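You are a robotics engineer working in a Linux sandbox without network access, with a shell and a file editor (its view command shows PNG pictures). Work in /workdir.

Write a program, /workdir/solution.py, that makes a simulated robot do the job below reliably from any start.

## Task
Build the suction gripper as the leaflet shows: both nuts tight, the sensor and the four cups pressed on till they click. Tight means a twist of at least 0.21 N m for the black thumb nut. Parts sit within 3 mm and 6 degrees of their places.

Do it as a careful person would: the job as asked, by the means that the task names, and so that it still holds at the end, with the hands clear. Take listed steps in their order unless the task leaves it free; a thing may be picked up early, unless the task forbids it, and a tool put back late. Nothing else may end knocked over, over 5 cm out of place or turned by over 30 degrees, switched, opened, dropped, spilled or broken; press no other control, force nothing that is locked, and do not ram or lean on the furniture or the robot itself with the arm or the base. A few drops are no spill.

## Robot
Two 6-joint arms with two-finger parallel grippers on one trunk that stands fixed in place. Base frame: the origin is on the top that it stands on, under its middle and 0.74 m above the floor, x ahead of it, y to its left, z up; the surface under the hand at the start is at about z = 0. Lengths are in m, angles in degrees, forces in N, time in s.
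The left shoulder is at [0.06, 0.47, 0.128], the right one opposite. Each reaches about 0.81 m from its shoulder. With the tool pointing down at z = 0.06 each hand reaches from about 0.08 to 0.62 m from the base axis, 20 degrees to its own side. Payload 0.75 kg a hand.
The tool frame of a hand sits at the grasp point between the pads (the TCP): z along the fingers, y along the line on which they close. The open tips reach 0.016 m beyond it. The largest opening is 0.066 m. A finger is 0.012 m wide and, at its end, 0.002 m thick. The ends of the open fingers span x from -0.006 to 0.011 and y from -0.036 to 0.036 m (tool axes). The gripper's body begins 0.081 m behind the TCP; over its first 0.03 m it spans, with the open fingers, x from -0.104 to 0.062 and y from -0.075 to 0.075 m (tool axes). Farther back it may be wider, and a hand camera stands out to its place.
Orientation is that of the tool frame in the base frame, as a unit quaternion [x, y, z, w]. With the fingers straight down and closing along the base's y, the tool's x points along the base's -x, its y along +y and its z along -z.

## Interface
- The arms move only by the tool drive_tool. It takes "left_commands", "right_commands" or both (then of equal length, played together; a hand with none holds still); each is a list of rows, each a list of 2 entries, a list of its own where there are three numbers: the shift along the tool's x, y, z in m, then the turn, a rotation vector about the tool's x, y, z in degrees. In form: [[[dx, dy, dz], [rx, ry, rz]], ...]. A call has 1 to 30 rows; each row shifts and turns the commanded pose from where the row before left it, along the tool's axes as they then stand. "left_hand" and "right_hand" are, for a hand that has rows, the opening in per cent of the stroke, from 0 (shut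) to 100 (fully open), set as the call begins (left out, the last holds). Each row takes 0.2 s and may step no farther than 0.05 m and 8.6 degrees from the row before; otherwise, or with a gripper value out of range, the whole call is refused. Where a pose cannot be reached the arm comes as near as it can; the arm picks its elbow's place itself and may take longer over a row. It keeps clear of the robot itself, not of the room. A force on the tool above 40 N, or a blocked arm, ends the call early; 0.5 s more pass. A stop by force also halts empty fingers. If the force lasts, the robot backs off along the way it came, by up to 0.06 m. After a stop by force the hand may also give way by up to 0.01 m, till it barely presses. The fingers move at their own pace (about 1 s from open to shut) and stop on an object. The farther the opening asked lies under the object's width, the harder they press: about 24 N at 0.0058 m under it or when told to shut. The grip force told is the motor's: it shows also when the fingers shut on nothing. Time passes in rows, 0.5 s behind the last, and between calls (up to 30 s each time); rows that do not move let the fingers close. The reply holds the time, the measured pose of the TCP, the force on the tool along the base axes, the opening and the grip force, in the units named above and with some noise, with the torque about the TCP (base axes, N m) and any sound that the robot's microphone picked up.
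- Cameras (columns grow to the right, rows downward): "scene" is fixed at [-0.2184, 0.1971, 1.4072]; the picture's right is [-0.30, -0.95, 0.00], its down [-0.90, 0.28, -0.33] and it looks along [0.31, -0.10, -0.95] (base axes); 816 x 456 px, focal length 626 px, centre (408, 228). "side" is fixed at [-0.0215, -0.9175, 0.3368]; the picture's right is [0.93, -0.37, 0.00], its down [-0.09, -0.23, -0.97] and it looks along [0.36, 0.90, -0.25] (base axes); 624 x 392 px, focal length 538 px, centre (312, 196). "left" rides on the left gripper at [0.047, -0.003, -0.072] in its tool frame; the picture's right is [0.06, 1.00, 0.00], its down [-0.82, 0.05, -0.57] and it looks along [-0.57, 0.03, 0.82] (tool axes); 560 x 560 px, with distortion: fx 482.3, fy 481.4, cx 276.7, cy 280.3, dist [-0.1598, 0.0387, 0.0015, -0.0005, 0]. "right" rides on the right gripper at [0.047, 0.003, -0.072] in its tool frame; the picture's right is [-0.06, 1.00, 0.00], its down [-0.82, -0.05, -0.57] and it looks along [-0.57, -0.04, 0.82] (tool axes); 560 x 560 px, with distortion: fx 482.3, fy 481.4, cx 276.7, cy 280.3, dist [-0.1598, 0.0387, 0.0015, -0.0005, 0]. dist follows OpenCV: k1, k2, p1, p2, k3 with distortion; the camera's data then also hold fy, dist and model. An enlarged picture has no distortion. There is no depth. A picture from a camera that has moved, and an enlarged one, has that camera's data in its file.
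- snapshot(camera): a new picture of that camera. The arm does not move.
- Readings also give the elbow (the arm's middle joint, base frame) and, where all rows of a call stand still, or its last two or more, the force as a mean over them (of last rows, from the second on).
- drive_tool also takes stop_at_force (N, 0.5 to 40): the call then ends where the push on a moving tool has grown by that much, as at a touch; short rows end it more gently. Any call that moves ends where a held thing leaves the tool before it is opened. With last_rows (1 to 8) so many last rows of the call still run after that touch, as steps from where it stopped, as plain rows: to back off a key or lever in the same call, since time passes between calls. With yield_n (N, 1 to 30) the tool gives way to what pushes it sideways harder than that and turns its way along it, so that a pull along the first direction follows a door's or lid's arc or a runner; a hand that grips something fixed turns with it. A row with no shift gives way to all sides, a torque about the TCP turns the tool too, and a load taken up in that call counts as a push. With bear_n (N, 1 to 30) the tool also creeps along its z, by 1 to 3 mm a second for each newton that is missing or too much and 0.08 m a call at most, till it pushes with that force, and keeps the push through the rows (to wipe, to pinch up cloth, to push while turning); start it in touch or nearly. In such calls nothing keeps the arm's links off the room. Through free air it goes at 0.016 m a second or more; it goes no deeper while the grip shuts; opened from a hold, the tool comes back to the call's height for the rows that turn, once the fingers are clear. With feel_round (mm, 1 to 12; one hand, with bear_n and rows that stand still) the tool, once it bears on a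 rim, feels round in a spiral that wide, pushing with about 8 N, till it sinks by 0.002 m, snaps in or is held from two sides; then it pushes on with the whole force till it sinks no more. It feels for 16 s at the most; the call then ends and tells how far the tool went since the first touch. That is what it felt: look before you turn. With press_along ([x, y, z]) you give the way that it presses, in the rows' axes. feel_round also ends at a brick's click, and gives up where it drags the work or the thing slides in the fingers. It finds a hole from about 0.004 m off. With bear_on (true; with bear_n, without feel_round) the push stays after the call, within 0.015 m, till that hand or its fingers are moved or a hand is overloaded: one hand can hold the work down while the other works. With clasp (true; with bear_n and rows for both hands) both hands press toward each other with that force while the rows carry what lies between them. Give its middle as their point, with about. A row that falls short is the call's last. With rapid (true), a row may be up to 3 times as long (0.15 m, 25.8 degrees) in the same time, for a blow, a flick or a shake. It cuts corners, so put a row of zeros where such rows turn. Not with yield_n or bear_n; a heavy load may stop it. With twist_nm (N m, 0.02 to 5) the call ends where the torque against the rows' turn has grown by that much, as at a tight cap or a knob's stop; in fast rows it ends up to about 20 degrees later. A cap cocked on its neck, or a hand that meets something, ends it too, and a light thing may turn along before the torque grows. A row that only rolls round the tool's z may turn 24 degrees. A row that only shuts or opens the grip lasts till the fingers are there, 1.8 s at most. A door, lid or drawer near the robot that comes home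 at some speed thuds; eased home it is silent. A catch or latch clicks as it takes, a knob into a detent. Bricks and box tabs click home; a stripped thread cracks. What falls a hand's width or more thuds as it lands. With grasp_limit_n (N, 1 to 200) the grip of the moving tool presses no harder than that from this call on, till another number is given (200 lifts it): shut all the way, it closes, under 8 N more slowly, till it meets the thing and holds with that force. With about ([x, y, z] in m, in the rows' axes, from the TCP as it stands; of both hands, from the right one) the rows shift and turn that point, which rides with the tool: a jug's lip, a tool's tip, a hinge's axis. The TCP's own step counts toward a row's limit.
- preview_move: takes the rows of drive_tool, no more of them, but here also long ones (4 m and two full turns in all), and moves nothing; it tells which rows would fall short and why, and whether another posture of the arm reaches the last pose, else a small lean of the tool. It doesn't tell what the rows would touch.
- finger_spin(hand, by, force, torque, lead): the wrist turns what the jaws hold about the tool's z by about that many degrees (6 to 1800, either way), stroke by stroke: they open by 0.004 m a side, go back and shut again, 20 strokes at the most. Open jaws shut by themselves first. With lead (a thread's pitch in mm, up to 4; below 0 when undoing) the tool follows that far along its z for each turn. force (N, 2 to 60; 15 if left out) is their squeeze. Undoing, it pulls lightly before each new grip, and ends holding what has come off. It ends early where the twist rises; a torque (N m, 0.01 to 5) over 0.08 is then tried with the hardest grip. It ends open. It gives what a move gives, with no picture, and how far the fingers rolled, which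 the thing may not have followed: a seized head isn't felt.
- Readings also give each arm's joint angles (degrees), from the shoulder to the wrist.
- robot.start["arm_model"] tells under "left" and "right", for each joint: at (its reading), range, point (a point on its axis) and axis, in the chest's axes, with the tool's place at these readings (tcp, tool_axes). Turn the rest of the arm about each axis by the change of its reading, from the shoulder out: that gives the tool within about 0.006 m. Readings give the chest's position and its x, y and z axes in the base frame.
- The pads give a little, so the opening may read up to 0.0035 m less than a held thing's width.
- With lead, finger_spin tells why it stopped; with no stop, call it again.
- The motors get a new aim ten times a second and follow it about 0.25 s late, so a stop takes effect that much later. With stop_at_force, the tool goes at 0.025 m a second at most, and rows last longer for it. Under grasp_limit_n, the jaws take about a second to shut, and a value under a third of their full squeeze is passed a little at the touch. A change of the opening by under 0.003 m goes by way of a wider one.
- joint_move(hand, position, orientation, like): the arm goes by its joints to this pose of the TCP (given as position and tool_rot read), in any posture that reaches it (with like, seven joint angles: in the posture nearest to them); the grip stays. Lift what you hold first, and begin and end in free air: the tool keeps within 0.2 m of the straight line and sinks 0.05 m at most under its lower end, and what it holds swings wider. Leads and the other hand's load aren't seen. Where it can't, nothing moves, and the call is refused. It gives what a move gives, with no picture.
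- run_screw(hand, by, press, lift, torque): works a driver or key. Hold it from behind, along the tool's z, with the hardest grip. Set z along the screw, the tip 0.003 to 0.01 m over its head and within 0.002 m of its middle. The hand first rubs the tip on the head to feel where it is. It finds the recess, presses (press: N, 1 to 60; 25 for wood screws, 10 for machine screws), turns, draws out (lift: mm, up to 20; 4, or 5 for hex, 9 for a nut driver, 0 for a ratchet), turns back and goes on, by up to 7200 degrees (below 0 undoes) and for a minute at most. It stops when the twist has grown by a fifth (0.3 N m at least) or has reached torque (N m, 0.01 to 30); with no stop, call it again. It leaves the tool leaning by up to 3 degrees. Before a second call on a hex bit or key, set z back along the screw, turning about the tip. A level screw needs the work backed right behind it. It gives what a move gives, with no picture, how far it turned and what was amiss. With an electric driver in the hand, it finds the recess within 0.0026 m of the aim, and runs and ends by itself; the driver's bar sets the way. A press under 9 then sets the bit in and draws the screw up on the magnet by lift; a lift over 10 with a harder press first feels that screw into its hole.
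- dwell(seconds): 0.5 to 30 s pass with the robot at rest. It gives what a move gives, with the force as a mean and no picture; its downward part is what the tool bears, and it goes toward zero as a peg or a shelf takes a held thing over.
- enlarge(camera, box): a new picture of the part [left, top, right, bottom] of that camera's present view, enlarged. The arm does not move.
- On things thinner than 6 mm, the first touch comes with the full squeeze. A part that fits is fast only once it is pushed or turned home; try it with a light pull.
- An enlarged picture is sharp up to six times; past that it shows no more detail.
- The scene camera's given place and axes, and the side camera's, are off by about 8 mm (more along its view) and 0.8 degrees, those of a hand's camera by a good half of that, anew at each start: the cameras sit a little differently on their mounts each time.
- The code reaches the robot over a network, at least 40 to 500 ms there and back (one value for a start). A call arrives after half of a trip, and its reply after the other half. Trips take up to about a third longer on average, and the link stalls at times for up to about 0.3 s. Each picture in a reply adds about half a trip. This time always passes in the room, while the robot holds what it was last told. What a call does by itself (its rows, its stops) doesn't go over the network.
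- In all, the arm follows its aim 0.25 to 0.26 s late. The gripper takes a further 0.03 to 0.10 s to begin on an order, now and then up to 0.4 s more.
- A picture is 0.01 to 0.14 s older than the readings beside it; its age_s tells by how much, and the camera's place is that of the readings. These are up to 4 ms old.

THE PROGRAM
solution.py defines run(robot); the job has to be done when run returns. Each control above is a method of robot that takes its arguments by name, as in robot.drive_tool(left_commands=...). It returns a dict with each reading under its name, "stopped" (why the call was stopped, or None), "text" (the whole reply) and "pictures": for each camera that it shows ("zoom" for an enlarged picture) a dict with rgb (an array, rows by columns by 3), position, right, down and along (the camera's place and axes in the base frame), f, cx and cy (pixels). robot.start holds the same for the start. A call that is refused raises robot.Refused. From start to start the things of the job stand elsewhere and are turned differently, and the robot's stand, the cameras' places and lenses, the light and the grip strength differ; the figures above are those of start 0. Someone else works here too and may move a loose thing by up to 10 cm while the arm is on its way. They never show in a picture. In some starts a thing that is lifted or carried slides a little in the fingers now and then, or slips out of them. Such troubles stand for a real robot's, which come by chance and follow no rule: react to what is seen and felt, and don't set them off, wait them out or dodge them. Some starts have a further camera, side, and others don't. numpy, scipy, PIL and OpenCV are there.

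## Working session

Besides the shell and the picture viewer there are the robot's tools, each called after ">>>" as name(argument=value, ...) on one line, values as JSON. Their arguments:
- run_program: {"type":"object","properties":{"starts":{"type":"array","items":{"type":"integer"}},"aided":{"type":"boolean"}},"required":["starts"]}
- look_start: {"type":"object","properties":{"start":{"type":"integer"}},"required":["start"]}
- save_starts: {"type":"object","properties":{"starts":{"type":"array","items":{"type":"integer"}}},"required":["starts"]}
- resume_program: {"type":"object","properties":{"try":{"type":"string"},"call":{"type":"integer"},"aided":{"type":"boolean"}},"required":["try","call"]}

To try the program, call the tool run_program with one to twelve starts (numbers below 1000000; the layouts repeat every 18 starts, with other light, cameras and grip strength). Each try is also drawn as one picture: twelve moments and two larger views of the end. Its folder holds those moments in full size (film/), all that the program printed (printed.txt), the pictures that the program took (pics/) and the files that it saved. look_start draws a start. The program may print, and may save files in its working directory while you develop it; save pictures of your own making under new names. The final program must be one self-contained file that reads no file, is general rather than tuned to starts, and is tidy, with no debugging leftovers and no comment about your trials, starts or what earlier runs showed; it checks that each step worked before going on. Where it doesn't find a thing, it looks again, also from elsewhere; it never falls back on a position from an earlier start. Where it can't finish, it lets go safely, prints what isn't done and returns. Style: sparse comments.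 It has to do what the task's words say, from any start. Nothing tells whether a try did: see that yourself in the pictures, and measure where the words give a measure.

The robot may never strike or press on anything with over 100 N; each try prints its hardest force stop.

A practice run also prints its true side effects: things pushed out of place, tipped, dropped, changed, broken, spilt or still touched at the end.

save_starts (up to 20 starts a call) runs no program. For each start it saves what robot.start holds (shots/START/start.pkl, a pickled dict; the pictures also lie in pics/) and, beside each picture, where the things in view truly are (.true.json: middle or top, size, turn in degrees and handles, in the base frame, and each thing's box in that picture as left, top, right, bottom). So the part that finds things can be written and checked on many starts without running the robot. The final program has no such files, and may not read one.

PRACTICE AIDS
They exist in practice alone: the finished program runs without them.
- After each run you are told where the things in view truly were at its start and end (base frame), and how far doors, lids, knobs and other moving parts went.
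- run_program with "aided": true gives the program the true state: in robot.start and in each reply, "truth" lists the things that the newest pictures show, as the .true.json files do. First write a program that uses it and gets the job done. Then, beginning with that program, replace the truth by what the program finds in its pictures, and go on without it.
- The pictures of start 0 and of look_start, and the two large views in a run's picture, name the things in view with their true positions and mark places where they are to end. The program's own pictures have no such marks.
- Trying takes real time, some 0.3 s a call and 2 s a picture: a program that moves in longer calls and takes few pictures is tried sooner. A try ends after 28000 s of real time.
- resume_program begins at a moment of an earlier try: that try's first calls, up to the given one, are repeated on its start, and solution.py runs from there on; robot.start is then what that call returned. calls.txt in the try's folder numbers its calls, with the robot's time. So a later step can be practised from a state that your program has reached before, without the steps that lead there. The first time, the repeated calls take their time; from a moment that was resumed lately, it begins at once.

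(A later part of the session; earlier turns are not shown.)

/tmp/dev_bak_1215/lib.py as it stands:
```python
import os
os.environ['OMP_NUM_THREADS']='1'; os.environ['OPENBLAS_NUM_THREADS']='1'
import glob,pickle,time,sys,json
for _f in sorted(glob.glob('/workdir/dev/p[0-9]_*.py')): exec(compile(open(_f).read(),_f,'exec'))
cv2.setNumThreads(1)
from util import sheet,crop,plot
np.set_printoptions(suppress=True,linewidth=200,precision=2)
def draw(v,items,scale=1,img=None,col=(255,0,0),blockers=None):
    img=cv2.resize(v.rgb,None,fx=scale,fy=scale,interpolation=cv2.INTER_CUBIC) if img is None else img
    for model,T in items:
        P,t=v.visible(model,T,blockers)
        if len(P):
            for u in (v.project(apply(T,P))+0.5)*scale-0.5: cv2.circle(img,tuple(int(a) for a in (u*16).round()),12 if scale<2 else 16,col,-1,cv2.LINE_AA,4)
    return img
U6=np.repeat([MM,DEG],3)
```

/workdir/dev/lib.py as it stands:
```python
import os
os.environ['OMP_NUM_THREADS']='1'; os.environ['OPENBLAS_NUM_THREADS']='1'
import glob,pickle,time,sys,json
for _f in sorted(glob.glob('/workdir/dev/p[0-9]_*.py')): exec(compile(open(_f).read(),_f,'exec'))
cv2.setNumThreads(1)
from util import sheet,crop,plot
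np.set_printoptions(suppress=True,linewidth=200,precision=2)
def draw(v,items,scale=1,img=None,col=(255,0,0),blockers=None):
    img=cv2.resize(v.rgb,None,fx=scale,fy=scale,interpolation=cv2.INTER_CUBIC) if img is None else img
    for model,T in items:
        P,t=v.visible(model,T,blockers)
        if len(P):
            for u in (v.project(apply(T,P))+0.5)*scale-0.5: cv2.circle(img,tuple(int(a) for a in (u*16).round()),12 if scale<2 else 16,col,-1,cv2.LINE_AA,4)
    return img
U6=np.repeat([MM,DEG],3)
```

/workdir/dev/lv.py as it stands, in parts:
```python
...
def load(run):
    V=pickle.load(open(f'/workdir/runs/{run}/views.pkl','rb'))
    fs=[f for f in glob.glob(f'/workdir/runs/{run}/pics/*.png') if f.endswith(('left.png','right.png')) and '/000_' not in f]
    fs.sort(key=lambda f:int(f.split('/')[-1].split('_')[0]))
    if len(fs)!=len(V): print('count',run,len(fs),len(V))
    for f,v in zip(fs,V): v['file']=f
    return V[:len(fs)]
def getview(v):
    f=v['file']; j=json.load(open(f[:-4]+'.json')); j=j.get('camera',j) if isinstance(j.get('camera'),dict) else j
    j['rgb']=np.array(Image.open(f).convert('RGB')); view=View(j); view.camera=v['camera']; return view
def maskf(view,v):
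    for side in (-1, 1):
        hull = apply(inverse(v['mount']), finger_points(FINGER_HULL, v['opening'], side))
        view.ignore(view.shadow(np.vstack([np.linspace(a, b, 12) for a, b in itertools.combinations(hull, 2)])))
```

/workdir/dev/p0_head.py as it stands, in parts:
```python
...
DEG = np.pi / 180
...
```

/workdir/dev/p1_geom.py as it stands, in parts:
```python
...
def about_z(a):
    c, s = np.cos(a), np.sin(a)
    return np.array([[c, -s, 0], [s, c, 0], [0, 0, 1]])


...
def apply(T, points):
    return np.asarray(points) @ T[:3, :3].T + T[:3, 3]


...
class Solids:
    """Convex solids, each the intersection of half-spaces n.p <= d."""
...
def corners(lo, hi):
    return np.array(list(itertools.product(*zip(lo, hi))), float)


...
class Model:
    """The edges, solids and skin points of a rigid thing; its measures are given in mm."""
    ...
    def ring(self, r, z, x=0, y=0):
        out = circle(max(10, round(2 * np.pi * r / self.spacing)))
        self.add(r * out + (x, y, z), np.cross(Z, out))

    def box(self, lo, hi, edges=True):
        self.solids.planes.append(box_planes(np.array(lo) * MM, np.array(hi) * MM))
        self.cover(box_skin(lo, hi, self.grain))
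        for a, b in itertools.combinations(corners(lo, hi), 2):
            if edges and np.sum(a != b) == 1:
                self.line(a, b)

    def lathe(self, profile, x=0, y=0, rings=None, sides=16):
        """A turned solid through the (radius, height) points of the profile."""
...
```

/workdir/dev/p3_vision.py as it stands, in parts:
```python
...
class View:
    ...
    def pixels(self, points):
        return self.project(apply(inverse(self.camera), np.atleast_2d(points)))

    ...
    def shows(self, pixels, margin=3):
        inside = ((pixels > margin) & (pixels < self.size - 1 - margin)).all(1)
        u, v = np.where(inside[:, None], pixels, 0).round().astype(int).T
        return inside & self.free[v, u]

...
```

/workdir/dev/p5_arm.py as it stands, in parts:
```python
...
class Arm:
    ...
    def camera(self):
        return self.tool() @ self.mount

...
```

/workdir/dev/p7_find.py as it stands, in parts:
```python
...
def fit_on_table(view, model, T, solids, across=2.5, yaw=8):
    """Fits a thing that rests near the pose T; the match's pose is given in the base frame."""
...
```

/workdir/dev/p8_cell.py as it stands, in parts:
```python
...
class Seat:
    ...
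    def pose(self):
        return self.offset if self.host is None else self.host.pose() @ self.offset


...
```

>>> run_program(starts=[18,37,38,39,26,30,24,33], aided=true)

```text
start 18: the program ran to its end; ended at 1617 s after 795 calls; force stops 0; side effects: none; picture: runs/024_start18/film.png
truly, at the start (base frame, m): gripper body middle [0.291, 0.017, 0.044], turned -5.0 degrees; blue cross arm middle [0.229, 0.131, 0.028], turned -89.0 degrees; blue cross arm middle [0.363, 0.213, 0.028], turned -86.0 degrees; stem spring middle [0.43, 0.412, 0.014], turned 62.0 degrees; stem spring middle [0.456, 0.326, 0.014], turned -109.0 degrees; stem spring middle [0.259, 0.279, 0.026], turned 18.0 degrees; stem spring middle [0.184, 0.314, 0.014], turned 28.0 degrees; black thumb nut middle [0.491, 0.257, 0.011], turned 106.0 degrees; black thumb nut middle [0.38, 0.431, 0.011], turned -101.0 degrees; green suction cup middle [0.305, -0.306, 0.031], turned -120.0 degrees; green suction cup middle [0.234, -0.39, 0.019], turned -124.0 degrees; green suction cup middle [0.408, -0.435, 0.019], turned -173.0 degrees; green suction cup middle [0.353, -0.231, 0.031], turned -77.0 degrees; sheet sensor middle [0.379, -0.119, 0.034], turned -78.0 degrees; leaflet middle [0.541, -0.052, 0.133], turned -89.0 degrees; cup board middle [0.323, -0.295, 0.013], turned -92.0 degrees
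truly, at the end (base frame, m): gripper body middle [0.296, 0.009, 0.044], turned -5.0 degrees; blue cross arm middle [0.226, 0.015, 0.087], turned 175.0 degrees; blue cross arm middle [0.366, 0.003, 0.087], turned -4.0 degrees; stem spring middle [0.232, 0.083, 0.09], turned -158.0 degrees; stem spring middle [0.371, 0.071, 0.09], turned -100.0 degrees; stem spring middle [0.361, -0.066, 0.09], turned -172.0 degrees; stem spring middle [0.221, -0.053, 0.09], turned -132.0 degrees; black thumb nut middle [0.226, 0.015, 0.087], turned -25.0 degrees; black thumb nut middle [0.366, 0.004, 0.087], turned 84.0 degrees; green suction cup middle [0.371, 0.07, 0.124], turned 117.0 degrees; green suction cup middle [0.221, -0.053, 0.124], turned -129.0 degrees; green suction cup middle [0.361, -0.065, 0.124], turned 60.0 degrees; green suction cup middle [0.232, 0.083, 0.124], turned 9.0 degrees; sheet sensor middle [0.296, 0.009, 0.096], turned -68.0 degrees; spring board middle [0.324, 0.327, 0.012], turned -93.0 degrees; cup board middle [0.323, -0.295, 0.013], turned -92.0 degrees
The right hand is not parked: the right arm did not arrive
Done.
{'found13': 1, 'feel thumb nut': 1, 'feel spring': 2, 'feel cup': 3, 'the right arm did not arrive': 1} cpu 297

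start 37: the program ran to its end; ended at 1834 s after 861 calls; force stops 0; side effects: none; picture: runs/024_start37/film.png
truly, at the start (base frame, m): gripper body middle [0.309, -0.051, 0.044], turned 139.0 degrees; blue cross arm middle [0.117, 0.187, 0.028], turned 180.0 degrees; blue cross arm middle [0.255, 0.177, 0.028], turned 82.0 degrees; stem spring middle [0.443, 0.126, 0.014], turned -177.0 degrees; stem spring middle [0.351, 0.379, 0.014], turned 103.0 degrees; stem spring middle [0.229, 0.393, 0.007], turned 179.0 degrees; stem spring middle [0.453, 0.229, 0.014], turned 94.0 degrees; black thumb nut middle [0.479, 0.336, 0.011], turned 53.0 degrees; black thumb nut middle [0.23, 0.423, 0.011], turned -64.0 degrees; green suction cup middle [0.237, -0.38, 0.019], turned 159.0 degrees; green suction cup middle [0.385, -0.408, 0.019], turned -100.0 degrees; green suction cup middle [0.166, -0.29, 0.019], turned -102.0 degrees; green suction cup middle [0.208, -0.22, 0.019], turned 84.0 degrees; sheet sensor middle [0.216, -0.325, 0.034], turned -144.0 degrees; cup board middle [0.33, -0.27, 0.013], turned -90.0 degrees; leaflet middle [0.564, -0.025, 0.133], turned -90.0 degrees
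truly, at the end (base frame, m): gripper body middle [0.311, -0.044, 0.044], turned 139.0 degrees; blue cross arm middle [0.365, -0.089, 0.088], turned -41.0 degrees; blue cross arm middle [0.259, 0.002, 0.087], turned 139.0 degrees; stem spring middle [0.214, -0.05, 0.09], turned -123.0 degrees; stem spring middle [0.321, -0.141, 0.09], turned -19.0 degrees; stem spring middle [0.304, 0.053, 0.09], turned -158.0 degrees; stem spring middle [0.41, -0.037, 0.09], turned 71.0 degrees; black thumb nut middle [0.364, -0.089, 0.087], turned -130.0 degrees; black thumb nut middle [0.258, 0.002, 0.087], turned 14.0 degrees; green suction cup middle [0.214, -0.049, 0.124], turned 117.0 degrees; green suction cup middle [0.321, -0.14, 0.124], turned -71.0 degrees; green suction cup middle [0.409, -0.037, 0.124], turned 21.0 degrees; green suction cup middle [0.303, 0.054, 0.124], turned -47.0 degrees; sheet sensor middle [0.311, -0.044, 0.096], turned -6.0 degrees; spring board middle [0.31, 0.308, 0.012], turned -91.0 degrees; cup board middle [0.33, -0.27, 0.013], turned -90.0 degrees
Done.
{'found14': 1, 'feel sensor': 1, 'feel spring': 2, 'feel cup': 4} cpu 411

start 38: the program ran to its end; ended at 2197 s after 957 calls; force stops 0; side effects: none; picture: runs/024_start38/film.png
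truly, at the start (base frame, m): gripper body middle [0.303, -0.018, 0.044], turned -92.0 degrees; blue cross arm middle [0.287, 0.137, 0.028], turned -99.0 degrees; blue cross arm middle [0.251, 0.198, 0.028], turned -91.0 degrees; stem spring middle [0.156, 0.146, 0.014], turned 29.0 degrees; stem spring middle [0.165, 0.317, 0.014], turned 144.0 degrees; stem spring middle [0.172, 0.35, 0.014], turned 73.0 degrees; stem spring middle [0.36, 0.398, 0.007], turned -13.0 degrees; black thumb nut middle [0.432, 0.289, 0.014], turned -87.0 degrees; black thumb nut middle [0.285, 0.354, 0.024], turned 165.0 degrees; green suction cup middle [0.271, -0.39, 0.019], turned -33.0 degrees; green suction cup middle [0.393, -0.281, 0.019], turned -123.0 degrees; green suction cup middle [0.352, -0.188, 0.019], turned 10.0 degrees; green suction cup middle [0.141, -0.144, 0.019], turned 150.0 degrees; sheet sensor middle [0.14, -0.299, 0.034], turned -13.0 degrees; leaflet middle [0.507, -0.008, 0.133], turned -90.0 degrees; cup board middle [0.278, -0.264, 0.013], turned -94.0 degrees
truly, at the end (base frame, m): gripper body middle [0.304, -0.018, 0.044], turned -92.0 degrees; blue cross arm middle [0.307, 0.052, 0.088], turned -92.0 degrees; blue cross arm middle [0.302, -0.087, 0.088], turned 87.0 degrees; stem spring middle [0.375, 0.049, 0.09], turned -84.0 degrees; stem spring middle [0.37, -0.091, 0.09], turned -11.0 degrees; stem spring middle [0.233, -0.083, 0.09], turned -97.0 degrees; stem spring middle [0.239, 0.055, 0.09], turned -116.0 degrees; black thumb nut middle [0.307, 0.052, 0.087], turned -137.0 degrees; black thumb nut middle [0.301, -0.088, 0.087], turned 95.0 degrees; green suction cup middle [0.37, -0.09, 0.124], turned 112.0 degrees; green suction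 cup middle [0.239, 0.054, 0.124], turned 173.0 degrees; green suction cup middle [0.234, -0.084, 0.124], turned -53.0 degrees; green suction cup middle [0.375, 0.05, 0.124], turned 148.0 degrees; sheet sensor middle [0.304, -0.018, 0.096], turned 10.0 degrees; spring board middle [0.329, 0.324, 0.012], turned -103.0 degrees; cup board middle [0.278, -0.264, 0.013], turned -94.0 degrees
Done.
{'found14': 1, 'feel sensor': 3, 'it is not in its seat': 1, 'feel spring': 5, 'feel cup': 3} cpu 455

start 39: the program ran to its end; ended at 2191 s after 910 calls; force stops 0; side effects: none; picture: runs/024_start39/film.png
truly, at the start (base frame, m): gripper body middle [0.247, 0.03, 0.044], turned 148.0 degrees; blue cross arm middle [0.413, 0.015, 0.028], turned -3.0 degrees; blue cross arm middle [0.32, 0.205, 0.028], turned -91.0 degrees; stem spring middle [0.43, 0.427, 0.014], turned -80.0 degrees; stem spring middle [0.177, 0.193, 0.014], turned 53.0 degrees; stem spring middle [0.279, 0.428, 0.014], turned -158.0 degrees; stem spring middle [0.294, 0.319, 0.026], turned 58.0 degrees; black thumb nut middle [0.439, 0.229, 0.011], turned -150.0 degrees; green suction cup middle [0.474, -0.317, 0.019], turned -72.0 degrees; green suction cup middle [0.391, -0.17, 0.019], turned -14.0 degrees; green suction cup middle [0.335, -0.394, 0.019], turned -131.0 degrees; green suction cup middle [0.228, -0.344, 0.031], turned -103.0 degrees; sheet sensor middle [0.185, -0.241, 0.034], turned -40.0 degrees; spring board middle [0.366, 0.318, 0.012], turned -82.0 degrees; leaflet middle [0.554, -0.037, 0.133], turned -90.0 degrees; cup board middle [0.319, -0.297, 0.013], turned -93.0 degrees
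truly, at the end (base frame, m): gripper body middle [0.249, 0.033, 0.044], turned 151.0 degrees; blue cross arm middle [0.311, 0.0, 0.088], turned -28.0 degrees; blue cross arm middle [0.187, 0.067, 0.088], turned 151.0 degrees; stem spring middle [0.278, -0.06, 0.09], turned -2.0 degrees; stem spring middle [0.343, 0.061, 0.09], turned -173.0 degrees; black thumb nut middle [0.187, 0.067, 0.087], turned -69.0 degrees; black thumb nut middle [0.31, 0.0, 0.087], turned -13.0 degrees; green suction cup middle [0.154, 0.007, 0.124], turned -115.0 degrees; green suction cup middle [0.343, 0.06, 0.124], turned 146.0 degrees; green suction cup middle [0.219, 0.126, 0.124], turned 81.0 degrees; green suction cup middle [0.278, -0.06, 0.124], turned -154.0 degrees; sheet sensor middle [0.249, 0.033, 0.096], turned 95.0 degrees; spring board middle [0.366, 0.318, 0.012], turned -82.0 degrees; cup board middle [0.319, -0.297, 0.013], turned -93.0 degrees
Done.
{'found13': 1, 'feel sensor': 1, 'feel spring': 5, 'feel cup': 4, 'it is not in its seat': 1, 'the body is not where it was': 1} cpu 652

start 26: the program ran to its end; ended at 1704 s after 720 calls; force stops 0; side effects: none; picture: runs/024_start26/film.png
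truly, at the start (base frame, m): gripper body middle [0.263, -0.091, 0.044], turned -1.0 degrees; blue cross arm middle [0.333, 0.154, 0.028], turned 93.0 degrees; blue cross arm middle [0.146, 0.122, 0.028], turned 166.0 degrees; stem spring middle [0.25, 0.072, 0.014], turned -121.0 degrees; stem spring middle [0.216, 0.064, 0.014], turned -12.0 degrees; stem spring middle [0.438, 0.347, 0.014], turned -97.0 degrees; stem spring middle [0.455, 0.403, 0.014], turned -29.0 degrees; black thumb nut middle [0.242, 0.429, 0.011], turned -23.0 degrees; black thumb nut middle [0.379, 0.216, 0.011], turned 27.0 degrees; green suction cup middle [0.341, 0.059, 0.019], turned -101.0 degrees; green suction cup middle [0.472, -0.314, 0.019], turned 48.0 degrees; green suction cup middle [0.421, 0.021, 0.019], turned 57.0 degrees; green suction cup middle [0.131, -0.313, 0.019], turned -79.0 degrees; sheet sensor middle [0.396, -0.368, 0.034], turned -69.0 degrees; cup board middle [0.245, -0.292, 0.013], turned -64.0 degrees; leaflet middle [0.563, -0.027, 0.133], turned -90.0 degrees
truly, at the end (base frame, m): gripper body middle [0.256, -0.085, 0.044], turned 0.0 degrees; blue cross arm middle [0.186, -0.085, 0.087], turned 0.0 degrees; blue cross arm middle [0.326, -0.084, 0.088], turned -180.0 degrees; stem spring middle [0.327, -0.152, 0.09], turned -166.0 degrees; stem spring middle [0.186, -0.016, 0.09], turned 131.0 degrees; stem spring middle [0.325, -0.016, 0.09], turned -39.0 degrees; stem spring middle [0.185, -0.152, 0.09], turned -163.0 degrees; black thumb nut middle [0.326, -0.085, 0.087], turned 49.0 degrees; black thumb nut middle [0.186, -0.085, 0.087], turned -39.0 degrees; green suction cup middle [0.325, -0.016, 0.124], turned -70.0 degrees; green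 suction cup middle [0.186, -0.017, 0.124], turned -73.0 degrees; green suction cup middle [0.185, -0.153, 0.124], turned 55.0 degrees; green suction cup middle [0.326, -0.152, 0.124], turned -1.0 degrees; sheet sensor middle [0.256, -0.085, 0.096], turned 81.0 degrees; spring board middle [0.325, 0.31, 0.012], turned -90.0 degrees; cup board middle [0.245, -0.292, 0.013], turned -64.0 degrees
Done.
{'found13': 1, 'feel spring': 1, 'feel cup': 3} cpu 355

start 30: the program ran to its end; ended at 1738 s after 849 calls; force stops 0; side effects: none; picture: runs/024_start30/film.png
truly, at the start (base frame, m): gripper body middle [0.159, -0.052, 0.044], turned -107.0 degrees; blue cross arm middle [0.253, 0.157, 0.028], turned -102.0 degrees; blue cross arm middle [0.318, -0.038, 0.028], turned 159.0 degrees; stem spring middle [0.323, 0.267, 0.026], turned 58.0 degrees; stem spring middle [0.385, 0.285, 0.014], turned -97.0 degrees; stem spring middle [0.153, 0.33, 0.014], turned 155.0 degrees; stem spring middle [0.212, 0.246, 0.014], turned -167.0 degrees; black thumb nut middle [0.409, 0.394, 0.011], turned 29.0 degrees; green suction cup middle [0.128, -0.235, 0.019], turned 88.0 degrees; green suction cup middle [0.162, -0.322, 0.019], turned 98.0 degrees; green suction cup middle [0.369, -0.253, 0.031], turned -60.0 degrees; green suction cup middle [0.199, -0.394, 0.019], turned 54.0 degrees; sheet sensor middle [0.213, -0.223, 0.046], turned 34.0 degrees; cup board middle [0.28, -0.27, 0.013], turned -90.0 degrees; leaflet middle [0.514, -0.025, 0.133], turned -90.0 degrees; spring board middle [0.275, 0.31, 0.012], turned -90.0 degrees
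truly, at the end (base frame, m): gripper body middle [0.158, -0.052, 0.044], turned -107.0 degrees; blue cross arm middle [0.179, 0.015, 0.088], turned -107.0 degrees; blue cross arm middle [0.139, -0.119, 0.087], turned 73.0 degrees; stem spring middle [0.204, -0.139, 0.09], turned 94.0 degrees; stem spring middle [0.073, -0.099, 0.09], turned -81.0 degrees; stem spring middle [0.244, -0.005, 0.09], turned -114.0 degrees; stem spring middle [0.113, 0.036, 0.09], turned -10.0 degrees; black thumb nut middle [0.138, -0.119, 0.087], turned 163.0 degrees; black thumb nut middle [0.179, 0.015, 0.087], turned 133.0 degrees; green suction cup middle [0.244, -0.005, 0.124], turned -155.0 degrees; green suction cup middle [0.074, -0.099, 0.124], turned 50.0 degrees; green suction cup middle [0.114, 0.035, 0.124], turned -150.0 degrees; green suction cup middle [0.204, -0.139, 0.124], turned 158.0 degrees; sheet sensor middle [0.158, -0.052, 0.096], turned 166.0 degrees; spring board middle [0.275, 0.31, 0.012], turned -90.0 degrees; cup board middle [0.28, -0.27, 0.013], turned -90.0 degrees
Done.
{'found13': 1, 'feel spring': 9, 'it does not go on': 1, 'feel cup': 5} cpu 289

start 24: the program ran to its end; ended at 871 s after 314 calls; force stops 0; side effects: none; picture: runs/024_start24/film.png
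truly, at the start (base frame, m): gripper body middle [0.257, 0.071, 0.044], turned -87.0 degrees; blue cross arm middle [0.317, 0.251, 0.028], turned -86.0 degrees; blue cross arm middle [0.322, 0.317, 0.028], turned -86.0 degrees; stem spring middle [0.434, 0.272, 0.014], turned -102.0 degrees; stem spring middle [0.494, 0.398, 0.014], turned -138.0 degrees; stem spring middle [0.394, 0.071, 0.014], turned 100.0 degrees; black thumb nut middle [0.192, 0.323, 0.011], turned 83.0 degrees; black thumb nut middle [0.168, 0.253, 0.011], turned 51.0 degrees; green suction cup middle [0.186, -0.123, 0.019], turned -85.0 degrees; green suction cup middle [0.395, -0.017, 0.019], turned -82.0 degrees; green suction cup middle [0.394, -0.137, 0.031], turned -17.0 degrees; green suction cup middle [0.164, -0.252, 0.019], turned -51.0 degrees; sheet sensor middle [0.264, -0.176, 0.046], turned 113.0 degrees; spring board middle [0.325, 0.41, 0.012], turned -90.0 degrees; leaflet middle [0.564, 0.075, 0.133], turned -90.0 degrees; cup board middle [0.29, -0.192, 0.013], turned -95.0 degrees
truly, at the end (base frame, m): gripper body middle [0.257, 0.065, 0.044], turned -88.0 degrees; blue cross arm middle [0.26, -0.005, 0.088], turned -88.0 degrees; blue cross arm middle [0.255, 0.135, 0.088], turned -88.0 degrees; stem spring middle [0.434, 0.272, 0.014], turned -102.0 degrees; stem spring middle [0.494, 0.398, 0.014], turned -138.0 degrees; stem spring middle [0.394, 0.071, 0.014], turned 100.0 degrees; black thumb nut middle [0.192, 0.323, 0.011], turned 83.0 degrees; black thumb nut middle [0.168, 0.253, 0.011], turned 51.0 degrees; green suction cup middle [0.186, -0.123, 0.019], turned -85.0 degrees; green suction cup middle [0.395, -0.017, 0.019], turned -82.0 degrees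; green suction cup middle [0.394, -0.137, 0.031], turned -17.0 degrees; green suction cup middle [0.164, -0.252, 0.019], turned -51.0 degrees; sheet sensor middle [0.264, -0.176, 0.046], turned 113.0 degrees; spring board middle [0.325, 0.41, 0.012], turned -90.0 degrees; cup board middle [0.29, -0.192, 0.013], turned -95.0 degrees
Stopped: no cross arm is to be found
Not done: 1 x cross arm, 2 x thumb nut, 1 x sensor, 4 x spring, 4 x cup
{'found14': 1, 'it is not in its seat': 1, 'no cross arm is to be found': 1} cpu 293

start 33: the program ran to its end; ended at 1395 s after 683 calls; force stops 0; side effects: none; picture: runs/024_start33/film.png
truly, at the start (base frame, m): gripper body middle [0.2, -0.041, 0.044], turned 41.0 degrees; blue cross arm middle [0.236, 0.126, 0.028], turned -100.0 degrees; blue cross arm middle [0.151, 0.258, 0.028], turned -2.0 degrees; stem spring middle [0.356, 0.291, 0.026], turned 58.0 degrees; stem spring middle [0.349, -0.038, 0.014], turned 94.0 degrees; stem spring middle [0.371, 0.23, 0.026], turned 26.0 degrees; stem spring middle [0.282, 0.21, 0.026], turned -134.0 degrees; black thumb nut middle [0.497, 0.271, 0.011], turned 17.0 degrees; black thumb nut middle [0.311, 0.409, 0.011], turned -62.0 degrees; green suction cup middle [0.21, -0.296, 0.031], turned -67.0 degrees; green suction cup middle [0.404, -0.144, 0.019], turned -76.0 degrees; green suction cup middle [0.366, -0.283, 0.031], turned 105.0 degrees; green suction cup middle [0.312, -0.398, 0.019], turned 161.0 degrees; sheet sensor middle [0.412, -0.089, 0.034], turned -170.0 degrees; leaflet middle [0.547, -0.014, 0.133], turned -88.0 degrees; spring board middle [0.307, 0.265, 0.012], turned -76.0 degrees
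truly, at the end (base frame, m): gripper body middle [0.201, -0.04, 0.044], turned 38.0 degrees; blue cross arm middle [0.146, -0.084, 0.088], turned -142.0 degrees; blue cross arm middle [0.255, 0.003, 0.087], turned 38.0 degrees; stem spring middle [0.104, -0.03, 0.09], turned -166.0 degrees; stem spring middle [0.189, -0.138, 0.09], turned 113.0 degrees; stem spring middle [0.297, -0.05, 0.09], turned -175.0 degrees; stem spring middle [0.213, 0.057, 0.09], turned -60.0 degrees; black thumb nut middle [0.146, -0.084, 0.087], turned -129.0 degrees; black thumb nut middle [0.256, 0.003, 0.087], turned -147.0 degrees; green suction cup middle [0.189, -0.137, 0.124], turned -13.0 degrees; green suction cup middle [0.104, -0.031, 0.124], turned -8.0 degrees; green suction cup middle [0.213, 0.056, 0.124], turned 10.0 degrees; green suction cup middle [0.298, -0.05, 0.124], turned -25.0 degrees; sheet sensor middle [0.201, -0.04, 0.096], turned -147.0 degrees; spring board middle [0.307, 0.265, 0.012], turned -76.0 degrees; cup board middle [0.267, -0.256, 0.013], turned -91.0 degrees
Done.
{'found13': 1, 'feel spring': 5, 'feel cup': 3} cpu 305
```

```bash
cd /workdir/dev; cat lg.sh; grep -h -B0 "measure" ../runs/024_start26/log.txt ../runs/024_start18/log.txt | head -40; grep -n "=====" ../runs/024_start24/log.txt; ./lg.sh 024_start24 300 520 150 | tail -50
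```

```text
#!/bin/bash
# lg.sh run from to [width]: compact log
awk -v a=$2 -v b=$3 '$1+0>=a && $1+0<=b' /workdir/runs/$1/log.txt | grep -v "   plan\|= fetch\| fetch \|  grasp \|  inspect\|= inspect True\|= grasp True" | awk '{t=$1; $1=""; if ($0 ~ /=====|!!|heard|stopped/) print "@" t $0; else print}' | sed 's/in hand True/ih/; s/ lean / l/g; s/observe/ob/; s/stroke/sk/; s/settle/se/; s/,True)/)/; s/stopped stopped in row/stop/; s/ way 1.0//; s/(left hand)\|(right hand)//; s/it sank and bears.*/sank/' | tr '\n' ';' | sed 's/@[0-9.]* =====/\n&/g; s/  */ /g; s/\[ /[/g; s/ \]/]/g' | cut -c1-${4:-3000}; echo
 305.7   measure [-0.   0.2 -0.1 -0.2  0.3 -0. ]
--
 380.5   measure [-0.1  0.2 -0.1 -0.4 -0.7 -0.4]
--
 534.2   measure [ 0.2  0.3  7.3 -0.2  0.4  0. ]
--
 701.2    measure [-0.   0.1 -0.  -0.4  0.4 -0. ]
--
 704.2    measure [-0.1 -0.5 -0.4  0.6 -0.5 -0.1]
--
 860.1   measure [ 0.1  0.2  7.  -0.5  0.2 -0. ]
--
1035.8    measure [ 0.3 -0.2 -0.2 -0.2  0.5 -0. ]
--
1038.6    measure [-0.4 -0.7  0.3 -0.1  0.6  0. ]
--
1190.9   measure [-0.9  0.2  3.1  0.5 -0.6  0. ]
--
1263.6   measure [-0.6  1.   2.9  0.6 -1.6  0. ]
--
1351.4   measure [ 0.3 -0.8  1.  -0.5  0.  -0. ]
--
1425.5   measure [-0.3 -0.3  1.  -0.4  0.1  0. ]
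--
 293.2   measure [ 0.1 -0.3  0.3 -0.4 -0.2  0.1]
--
 353.1   measure [ 0.1  0.  -0.6 -0.3 -0.3  0. ]
--
 415.6   measure [-0.3  0.4  7.2 -0.3  0.  -0. ]
--
 574.0    measure [ 0.1  0.2  0.1 -0.5 -0.4  0. ]
--
 576.5    measure [ 0.1 -0.5 -0.6  0.3 -0.1 -0. ]
--
 645.9   measure [-0.   0.3  7.2 -0.5 -0.1 -0. ]
--
 834.6    measure [ 0.1  0.6 -0.4 -0.6 -0.1  0. ]
--
 837.3    measure [-0.2 -0.   0.   0.6  0.1 -0.2]
--
11: 200.4  ===== seat:cross arm[-70.   0.] call 72
38: 258.1  ===== seat:cross arm[70.  0.] call 101
 review seat:cross arm[70. 0.]; ob M(0.52,1094,74,False); ob M(0.57,566,101,False); ob M(0.53,1133,52,False);@315.1 !! review Trouble('it is not in it
```

View /workdir/runs/024_start18/film.png

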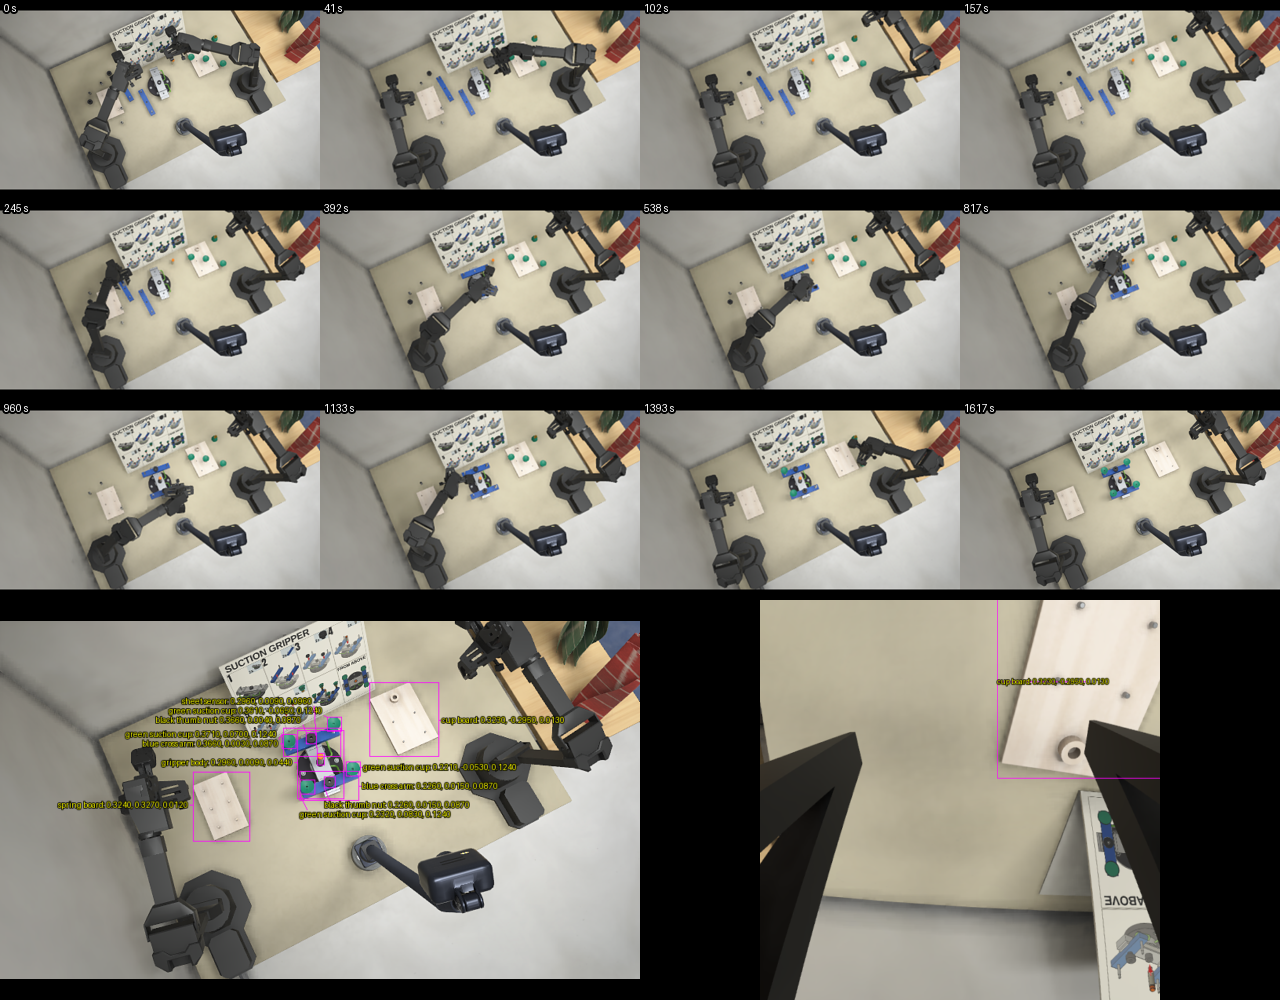

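```bash
cd /workdir/dev; cat lv.py; python3 - <<'E'
import pickle
V=pickle.load(open('../runs/024_start26/views.pkl','rb'))
for t in V[-1]['truth']: print(t)
E
cat ../runs/024_start24/log.txt | sed -n 38,110p | cut -c1-170
```

```text
from lib import *
from PIL import Image
def load(run):
    V=pickle.load(open(f'/workdir/runs/{run}/views.pkl','rb'))
    fs=[f for f in glob.glob(f'/workdir/runs/{run}/pics/*.png') if f.endswith(('left.png','right.png')) and '/000_' not in f]
    fs.sort(key=lambda f:int(f.split('/')[-1].split('_')[0]))
    if len(fs)!=len(V): print('count',run,len(fs),len(V))
    for f,v in zip(fs,V): v['file']=f
    return V[:len(fs)]
def getview(v):
    f=v['file']; j=json.load(open(f[:-4]+'.json')); j=j.get('camera',j) if isinstance(j.get('camera'),dict) else j
    j['rgb']=np.array(Image.open(f).convert('RGB')); view=View(j); view.camera=v['camera']; return view
def maskf(view,v):
    for side in (-1, 1):
        hull = apply(inverse(v['mount']), finger_points(FINGER_HULL, v['opening'], side))
        view.ignore(view.shadow(np.vstack([np.linspace(a, b, 12) for a, b in itertools.combinations(hull, 2)])))
{'name': 'gripper body', 'centre': [0.256, -0.085, 0.044], 'size': [0.2, 0.14, 0.087], 'yaw': 0.0, 'tilt': 0, 'foot_top_z': [0.0, 0.087]}
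{'name': 'blue cross arm', 'centre': [0.186, -0.085, 0.087], 'size': [0.03, 0.17, 0.055], 'yaw': 0.0, 'tilt': 0, 'foot_top_z': [0.06, 0.115]}
{'name': 'blue cross arm', 'centre': [0.326, -0.085, 0.088], 'size': [0.03, 0.17, 0.055], 'yaw': -180.0, 'tilt': 0, 'foot_top_z': [0.06, 0.115]}
{'name': 'stem spring', 'centre': [0.326, -0.152, 0.09], 'size': [0.015, 0.015, 0.028], 'yaw': -167.0, 'tilt': 0, 'foot_top_z': [0.076, 0.104]}
{'name': 'stem spring', 'centre': [0.187, -0.016, 0.09], 'size': [0.015, 0.015, 0.028], 'yaw': 130.0, 'tilt': 0, 'foot_top_z': [0.076, 0.104]}
{'name': 'stem spring', 'centre': [0.325, -0.017, 0.09], 'size': [0.015, 0.015, 0.028], 'yaw': -39.0, 'tilt': 0, 'foot_top_z': [0.076, 0.104]}
{'name': 'stem spring', 'centre': [0.185, -0.152, 0.09], 'size': [0.015, 0.015, 0.028], 'yaw': -163.0, 'tilt': 0, 'foot_top_z': [0.076, 0.104]}
{'name': 'black thumb nut', 'centre': [0.326, -0.085, 0.087], 'size': [0.03, 0.03, 0.022], 'yaw': 49.0, 'tilt': 0, 'foot_top_z': [0.076, 0.098]}
{'name': 'black thumb nut', 'centre': [0.186, -0.085, 0.087], 'size': [0.03, 0.03, 0.022], 'yaw': -39.0, 'tilt': 0, 'foot_top_z': [0.076, 0.098]}
{'name': 'green suction cup', 'centre': [0.325, -0.017, 0.124], 'size': [0.04, 0.04, 0.037], 'yaw': -70.0, 'tilt': 0, 'foot_top_z': [0.105, 0.142]}
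{'name': 'green suction cup', 'centre': [0.186, -0.017, 0.124], 'size': [0.04, 0.04, 0.037], 'yaw': -73.0, 'tilt': 0, 'foot_top_z': [0.105, 0.142]}
{'name': 'green suction cup', 'centre': [0.185, -0.153, 0.124], 'size': [0.04, 0.04, 0.037], 'yaw': 55.0, 'tilt': 0, 'foot_top_z': [0.105, 0.142]}
{'name': 'green suction cup', 'centre': [0.326, -0.156, 0.146], 'size': [0.04, 0.04, 0.037], 'yaw': -1.0, 'tilt': 3, 'foot_top_z': [0.126, 0.166]}
{'name': 'sheet sensor', 'centre': [0.256, -0.085, 0.096], 'size': [0.018, 0.018, 0.068], 'yaw': 81.0, 'tilt': 0, 'foot_top_z': [0.062, 0.13]}
{'name': 'cup board', 'centre': [0.245, -0.292, 0.013], 'size': [0.14, 0.2, 0.026], 'yaw': -64.0, 'tilt': 0, 'foot_top_z': [0.0, 0.026]}
{'name': 'leaflet', 'centre': [0.563, -0.027, 0.133], 'size': [0.42, 0.193, 0.265], 'yaw': -90.0, 'tilt': 0, 'foot_top_z': [0.0, 0.265]}
 258.1  ===== seat:cross arm[70.  0.] call 101
 258.1  fetch seat:cross arm[70.  0.]
 258.1   plan seat:cross arm[70.  0.] (cross arm@[319. 320.  28.] lean 0)
 258.1   = plan (cross arm@[319. 320.  28.] lean 0, <left grip 0 cost 0.3 tilt 0 at [323. 321.  24.] lean 0 way 1.0>, None) 1s
 258.1   inspect cross arm@[319. 320.  28.] lean 0 left
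 261.8   = inspect True 3s
 261.8   plan seat:cross arm[70.  0.] (cross arm@[323. 321.  26.] lean 6)
 261.8   = plan (cross arm@[323. 321.  26.] lean 6, <left grip 0 cost 0.6 tilt 6 at [327. 321.  22.] lean 6 way 1.0>, None) 1s
 261.8    grasp cross arm@[323. 321.  26.] lean 6 <left grip 0 cost 0.6 tilt 6 at [327. 321.  22.] lean 6 way 1.0>
 278.4     in hand True M(0.68,202,0,) [-0.2  0.1 -0.5 -0.1  0.1 -0.1]
 278.4    = grasp True 2s
 278.4   held 29.4 [ 0.1  0.1 -0.7 -0.1  0.3 -0.1]
 278.4  = fetch left 6s
 278.4  fit left seat:cross arm[70.  0.]
 282.2    in hand True M(0.66,202,0,) [-0.1 -0.   0.1  0.  -0.   0. ]
 282.2    observe M(0.63,208,5,True)
 286.9   stroke [ 0.2  0.8 12.1] lean 4.6 
 287.7   settle [ 0.2 -0.4 14.9] lean 4.5 
 287.7    in hand True M(0.66,202,0,) [-0.  -0.   0.   0.2  0.   0. ]
 287.7    observe M(0.53,200,3,True)
 291.1   stroke [ 0.6 -0.1  3.3] lean 3.1 
 291.9   settle [-0.3 -0.1  3.6] lean 3.0 
 293.9   stroke [ 1.   0.  -5.7] lean 2.0 
 297.1   stroke [  0.5   0.7 -26.4] lean 0.5 
 301.5  review seat:cross arm[70.  0.]
 305.0   observe M(0.52,1094,74,False)
 309.1   observe M(0.57,566,101,False)
 315.1   observe M(0.53,1133,52,False)
 315.1   !! review Trouble('it is not in its seat') ['review:2011']
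 315.1  recover
 317.3   find_body
 320.7    observe M(0.51,994,3,True)
 320.7  fetch seat:cross arm[70.  0.]
 320.7   search cross arm
 860.9    !! search Hopeless('no cross arm is to be found') ['search:1627']
 860.9  finish
```

```bash
cd /workdir/dev; cat lib.py | head -30; cat > t7.py <<'E'
from lv import *
def cam(s):
    m = Model(2.0, 5)
    m.box((-85, -15, 0), (85, 15, 16)); m.ring(4.8, 16)
    for side in (-1, 1):
        m.lathe([(3.85, 16), (3.85, 44.6), (3, 44.6), (3, 53.4), (1.8, 54.6)], s * side, rings=[0, 1, 4], sides=8)
    return m
ms={s:cam(s) for s in (67,67.5,68,68.5,69,70)}
for run in ('024_start26','024_start18','024_start33'):
    V=load(run); n=0
    for v in V:
        if v['held'] or v['clock']<130 or v['clock']>330: continue
        view=getview(v); maskf(view,v)
        for t in v['truth']:
            if 'cross' in t['name'] and t['centre'][2]<0.04:
                T=pose(about_z((t['yaw']+90)*DEG),(*t['centre'][:2],0))
                if view.shows(view.pixels(apply(T,corners((-.08,0,0),(.08,0,.05))))).all() and view.camera[2,3]<0.3:
                    m=fit_on_table(view,ms[69],T,Solids(),6,3)
                    print(run,v['clock'],[round(fit_on_table(view,k,m.T,Solids(),1,1).support,3) for k in ms.values()])
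E
python3 t7.py
```

```text
import os
os.environ['OMP_NUM_THREADS']='1'; os.environ['OPENBLAS_NUM_THREADS']='1'
import glob,pickle,time,sys,json
for _f in sorted(glob.glob('/workdir/dev/p[0-9]_*.py')): exec(compile(open(_f).read(),_f,'exec'))
cv2.setNumThreads(1)
from util import sheet,crop,plot
np.set_printoptions(suppress=True,linewidth=200,precision=2)
def draw(v,items,scale=1,img=None,col=(255,0,0),blockers=None):
    img=cv2.resize(v.rgb,None,fx=scale,fy=scale,interpolation=cv2.INTER_CUBIC) if img is None else img
    for model,T in items:
        P,t=v.visible(model,T,blockers)
        if len(P):
            for u in (v.project(apply(T,P))+0.5)*scale-0.5: cv2.circle(img,tuple(int(a) for a in (u*16).round()),12 if scale<2 else 16,col,-1,cv2.LINE_AA,4)
    return img
U6=np.repeat([MM,DEG],3)
024_start26 316.3 [np.float64(0.603), np.float64(0.645), np.float64(0.668), np.float64(0.66), np.float64(0.626), np.float64(0.558)]
024_start18 237.1 [np.float64(0.513), np.float64(0.542), np.float64(0.557), np.float64(0.551), np.float64(0.524), np.float64(0.479)]
024_start18 298.9 [np.float64(0.589), np.float64(0.633), np.float64(0.655), np.float64(0.65), np.float64(0.61), np.float64(0.537)]
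024_start33 180.7 [np.float64(0.586), np.float64(0.652), np.float64(0.699), np.float64(0.695), np.float64(0.647), np.float64(0.591)]
024_start33 228.2 [np.float64(0.555), np.float64(0.602), np.float64(0.628), np.float64(0.624), np.float64(0.592), np.float64(0.53)]
024_start33 286.0 [np.float64(0.695), np.float64(0.695), np.float64(0.698), np.float64(0.702), np.float64(0.7), np.float64(0.688)]
```

```bash
cd /workdir/dev; for s in 18 37 38 39 26 30 33; do echo "## $s"; grep "=====" ../runs/024_start$s/log.txt | awk '{printf "%s:%s ", substr($3,6,3), $1}'; echo; grep "!!\|heard\|stopped" ../runs/024_start$s/log.txt | grep -v "twist\|snap" | cut -c1-150; done
```

```text
## 18
cro:230.8 cro:295.5 thu:355.3 thu:578.7 sen:839.5 spr:902.2 spr:994.9 spr:1094.0 spr:1178.5 cup:1244.9 cup:1310.3 cup:1379.8 cup:1430.8 
 407.4    stopped stopped in row 3 (left hand): it sank and bears again, or is held from 
 561.6    stopped stopped in row 4 (left hand): the torque grew by the amount asked; the (-0.24, 0.02)
 796.5    stopped stopped in row 13 (left hand): the torque grew by the amount asked; th (-0.12, 0.02)
 822.4    stopped stopped in row 4 (left hand): the torque grew by the amount asked; the (-0.16, -0.01)
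 969.6    stopped stopped in row 3 (left hand): it sank and bears again, or is held from 
1075.9    stopped stopped in row 3 (left hand): it sank and bears again, or is held from 
1303.8    stopped stopped in row 3 (right hand): it sank and bears again, or is held fro 
1373.4    stopped stopped in row 3 (right hand): it sank and bears again, or is held fro 
1597.3    stopped stopped in row 3 (right hand): it sank and bears again, or is held fro 
1616.9    !! travel Trouble('the right arm did not arrive') ['travel:1534']
## 37
cro:243.8 cro:382.3 thu:446.7 thu:736.9 sen:974.8 spr:1038.1 spr:1175.2 spr:1266.8 spr:1352.2 cup:1503.4 cup:1563.8 cup:1615.4 cup:1667.7 
 723.3    stopped stopped in row 4 (right hand): the torque grew by the amount asked; th (0.03, -0.27)
 949.2    stopped stopped in row 4 (right hand): the torque grew by the amount asked; th (-0.03, -0.23)
1032.2    stopped stopped in row 3 (right hand): it sank and bears again, or is held fro 
1126.5    stopped stopped in row 3 (left hand): it sank and bears again, or is held from 
1334.1    stopped stopped in row 3 (left hand): it sank and bears again, or is held from 
1557.7    stopped stopped in row 3 (right hand): it sank and bears again, or is held fro 
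1609.3    stopped stopped in row 3 (right hand): it sank and bears again, or is held fro 
1661.5    stopped stopped in row 3 (right hand): it sank and bears again, or is held fro 
1820.5    stopped stopped in row 3 (right hand): it sank and bears again, or is held fro 
## 38
cro:240.9 cro:410.3 thu:478.6 thu:785.9 sen:1082.5 spr:1421.0 spr:1506.5 spr:1600.6 spr:1690.8 cup:1883.6 cup:1953.3 cup:2062.8 cup:2122.4 
 763.9    stopped stopped in row 5 (right hand): the torque grew by the amount asked; th (0.02, -0.2)
1060.7    stopped stopped in row 3 (left hand): the torque grew by the amount asked; the (-0.25, -0.01)
1172.1    stopped stopped in row 3 (right hand): it sank and bears again, or is held fro 
1197.4    stopped stopped in row 3 (right hand): it sank and bears again, or is held fro 
1238.7   !! review Trouble('it is not in its seat') ['review:2011']
1480.6    stopped stopped in row 3 (left hand): it sank and bears again, or is held from 
1577.5    stopped stopped in row 3 (left hand): it sank and bears again, or is held from 
1673.2    stopped stopped in row 3 (left hand): it sank and bears again, or is held from 
1946.4    stopped stopped in row 3 (left hand): it sank and bears again, or is held from 
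2021.2    stopped stopped in row 3 (right hand): it sank and bears again, or is held fro 
2178.9    stopped stopped in row 3 (right hand): it sank and bears again, or is held fro 
## 39
cro:222.4 cro:288.4 thu:363.8 thu:608.5 sen:1095.6 spr:1159.8 spr:1268.0 spr:1349.5 spr:1412.0 cup:1495.5 cup:1566.5 cup:1659.9 cup:2014.4 
 581.5    stopped stopped in row 3 (right hand): the torque grew by the amount asked; th (0.02, -0.27)
1074.1    stopped stopped in row 3 (left hand): the torque grew by the amount asked; the (-0.16, -0.02)
1153.6    stopped stopped in row 3 (right hand): it sank and bears again, or is held fro 
1230.2    stopped stopped in row 3 (left hand): it sank and bears again, or is held from 
1245.5    stopped stopped in row 3 (left hand): it sank and bears again, or is held from 
1333.8    stopped stopped in row 3 (left hand): it sank and bears again, or is held from 
1466.7    stopped stopped in row 3 (left hand): it sank and bears again, or is held from 
1478.1    stopped stopped in row 3 (left hand): it sank and bears again, or is held from 
1560.0    stopped stopped in row 3 (right hand): it sank and bears again, or is held fro 
1631.1    stopped stopped in row 3 (right hand): it sank and bears again, or is held fro 
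1653.3    stopped stopped in row 3 (right hand): it sank and bears again, or is held fro 
1717.9    stopped stopped in row 3 (right hand): it sank and bears again, or is held fro 
1765.2   !! review Trouble('it is not in its seat') ['review:2011']
1929.7   !! fit Trouble('the body is not where it was') ['fit:1901']
## 26
cro:225.4 cro:308.2 thu:383.0 thu:706.6 sen:1041.0 spr:1096.1 spr:1193.2 spr:1265.9 spr:1353.9 cup:1427.9 cup:1495.1 cup:1567.6 cup:1631.5 
 677.7    stopped stopped in row 6 (right hand): the torque grew by the amount asked; th (0.02, -0.14)
1017.5    stopped stopped in row 4 (right hand): the torque grew by the amount asked; th (0.0, -0.12)
1165.2    stopped stopped in row 3 (left hand): it sank and bears again, or is held from 
1487.2    stopped stopped in row 3 (right hand): it sank and bears again, or is held fro 
1560.0    stopped stopped in row 3 (right hand): it sank and bears again, or is held fro 
1685.2    stopped stopped in row 3 (right hand): it sank and bears again, or is held fro 
## 30
cro:212.9 cro:271.6 thu:329.4 thu:618.1 sen:820.9 spr:882.7 spr:967.3 spr:1267.6 spr:1349.2 cup:1442.1 cup:1540.3 cup:1604.2 cup:1673.5 
 596.7    stopped stopped in row 3 (right hand): the torque grew by the amount asked; th (-0.02, -0.16)
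 801.5    stopped stopped in row 6 (left hand): the torque grew by the amount asked; the (-0.21, 0.01)
1035.8    stopped stopped in row 3 (left hand): it sank and bears again, or is held from 
1069.2    stopped stopped in row 3 (left hand): it sank and bears again, or is held from 
1128.8    stopped stopped in row 3 (left hand): it sank and bears again, or is held from 
1156.9    stopped stopped in row 3 (left hand): it sank and bears again, or is held from 
1160.9   !! fit Trouble('it does not go on') ['fit:1940']
1249.8    stopped stopped in row 3 (left hand): it sank and bears again, or is held from 
1331.5    stopped stopped in row 3 (left hand): it sank and bears again, or is held from 
1407.7    stopped stopped in row 3 (left hand): it sank and bears again, or is held from 
1424.9    stopped stopped in row 3 (left hand): it sank and bears again, or is held from 
1534.0    stopped stopped in row 3 (right hand): it sank and bears again, or is held fro 
1597.5    stopped stopped in row 3 (right hand): it sank and bears again, or is held fro 
1667.0    stopped stopped in row 3 (right hand): it sank and bears again, or is held fro 
1723.2    stopped stopped in row 3 (right hand): it sank and bears again, or is held fro 
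## 33
cro:220.3 cro:288.2 thu:344.1 thu:605.2 sen:785.4 spr:838.1 spr:906.1 spr:996.9 spr:1100.6 cup:1172.1 cup:1238.3 cup:1288.1 cup:1339.2 
 585.3    stopped stopped in row 13 (right hand): the torque grew by the amount asked; t (-0.04, -0.24)
 766.6    stopped stopped in row 2 (left hand): the torque grew by the amount asked; the (-0.29, 0.04)
 979.5    stopped stopped in row 3 (left hand): it sank and bears again, or is held from 
1047.8    stopped stopped in row 3 (left hand): it sank and bears again, or is held from 
1059.3    stopped stopped in row 3 (left hand): it sank and bears again, or is held from 
1083.3    stopped stopped in row 3 (left hand): it sank and bears again, or is held from 
1155.9    stopped stopped in row 3 (left hand): it sank and bears again, or is held from 
1232.2    stopped stopped in row 3 (right hand): it sank and bears again, or is held fro 
1333.2    stopped stopped in row 3 (right hand): it sank and bears again, or is held fro 
1381.3    stopped stopped in row 3 (right hand): it sank and bears again, or is held fro 
```

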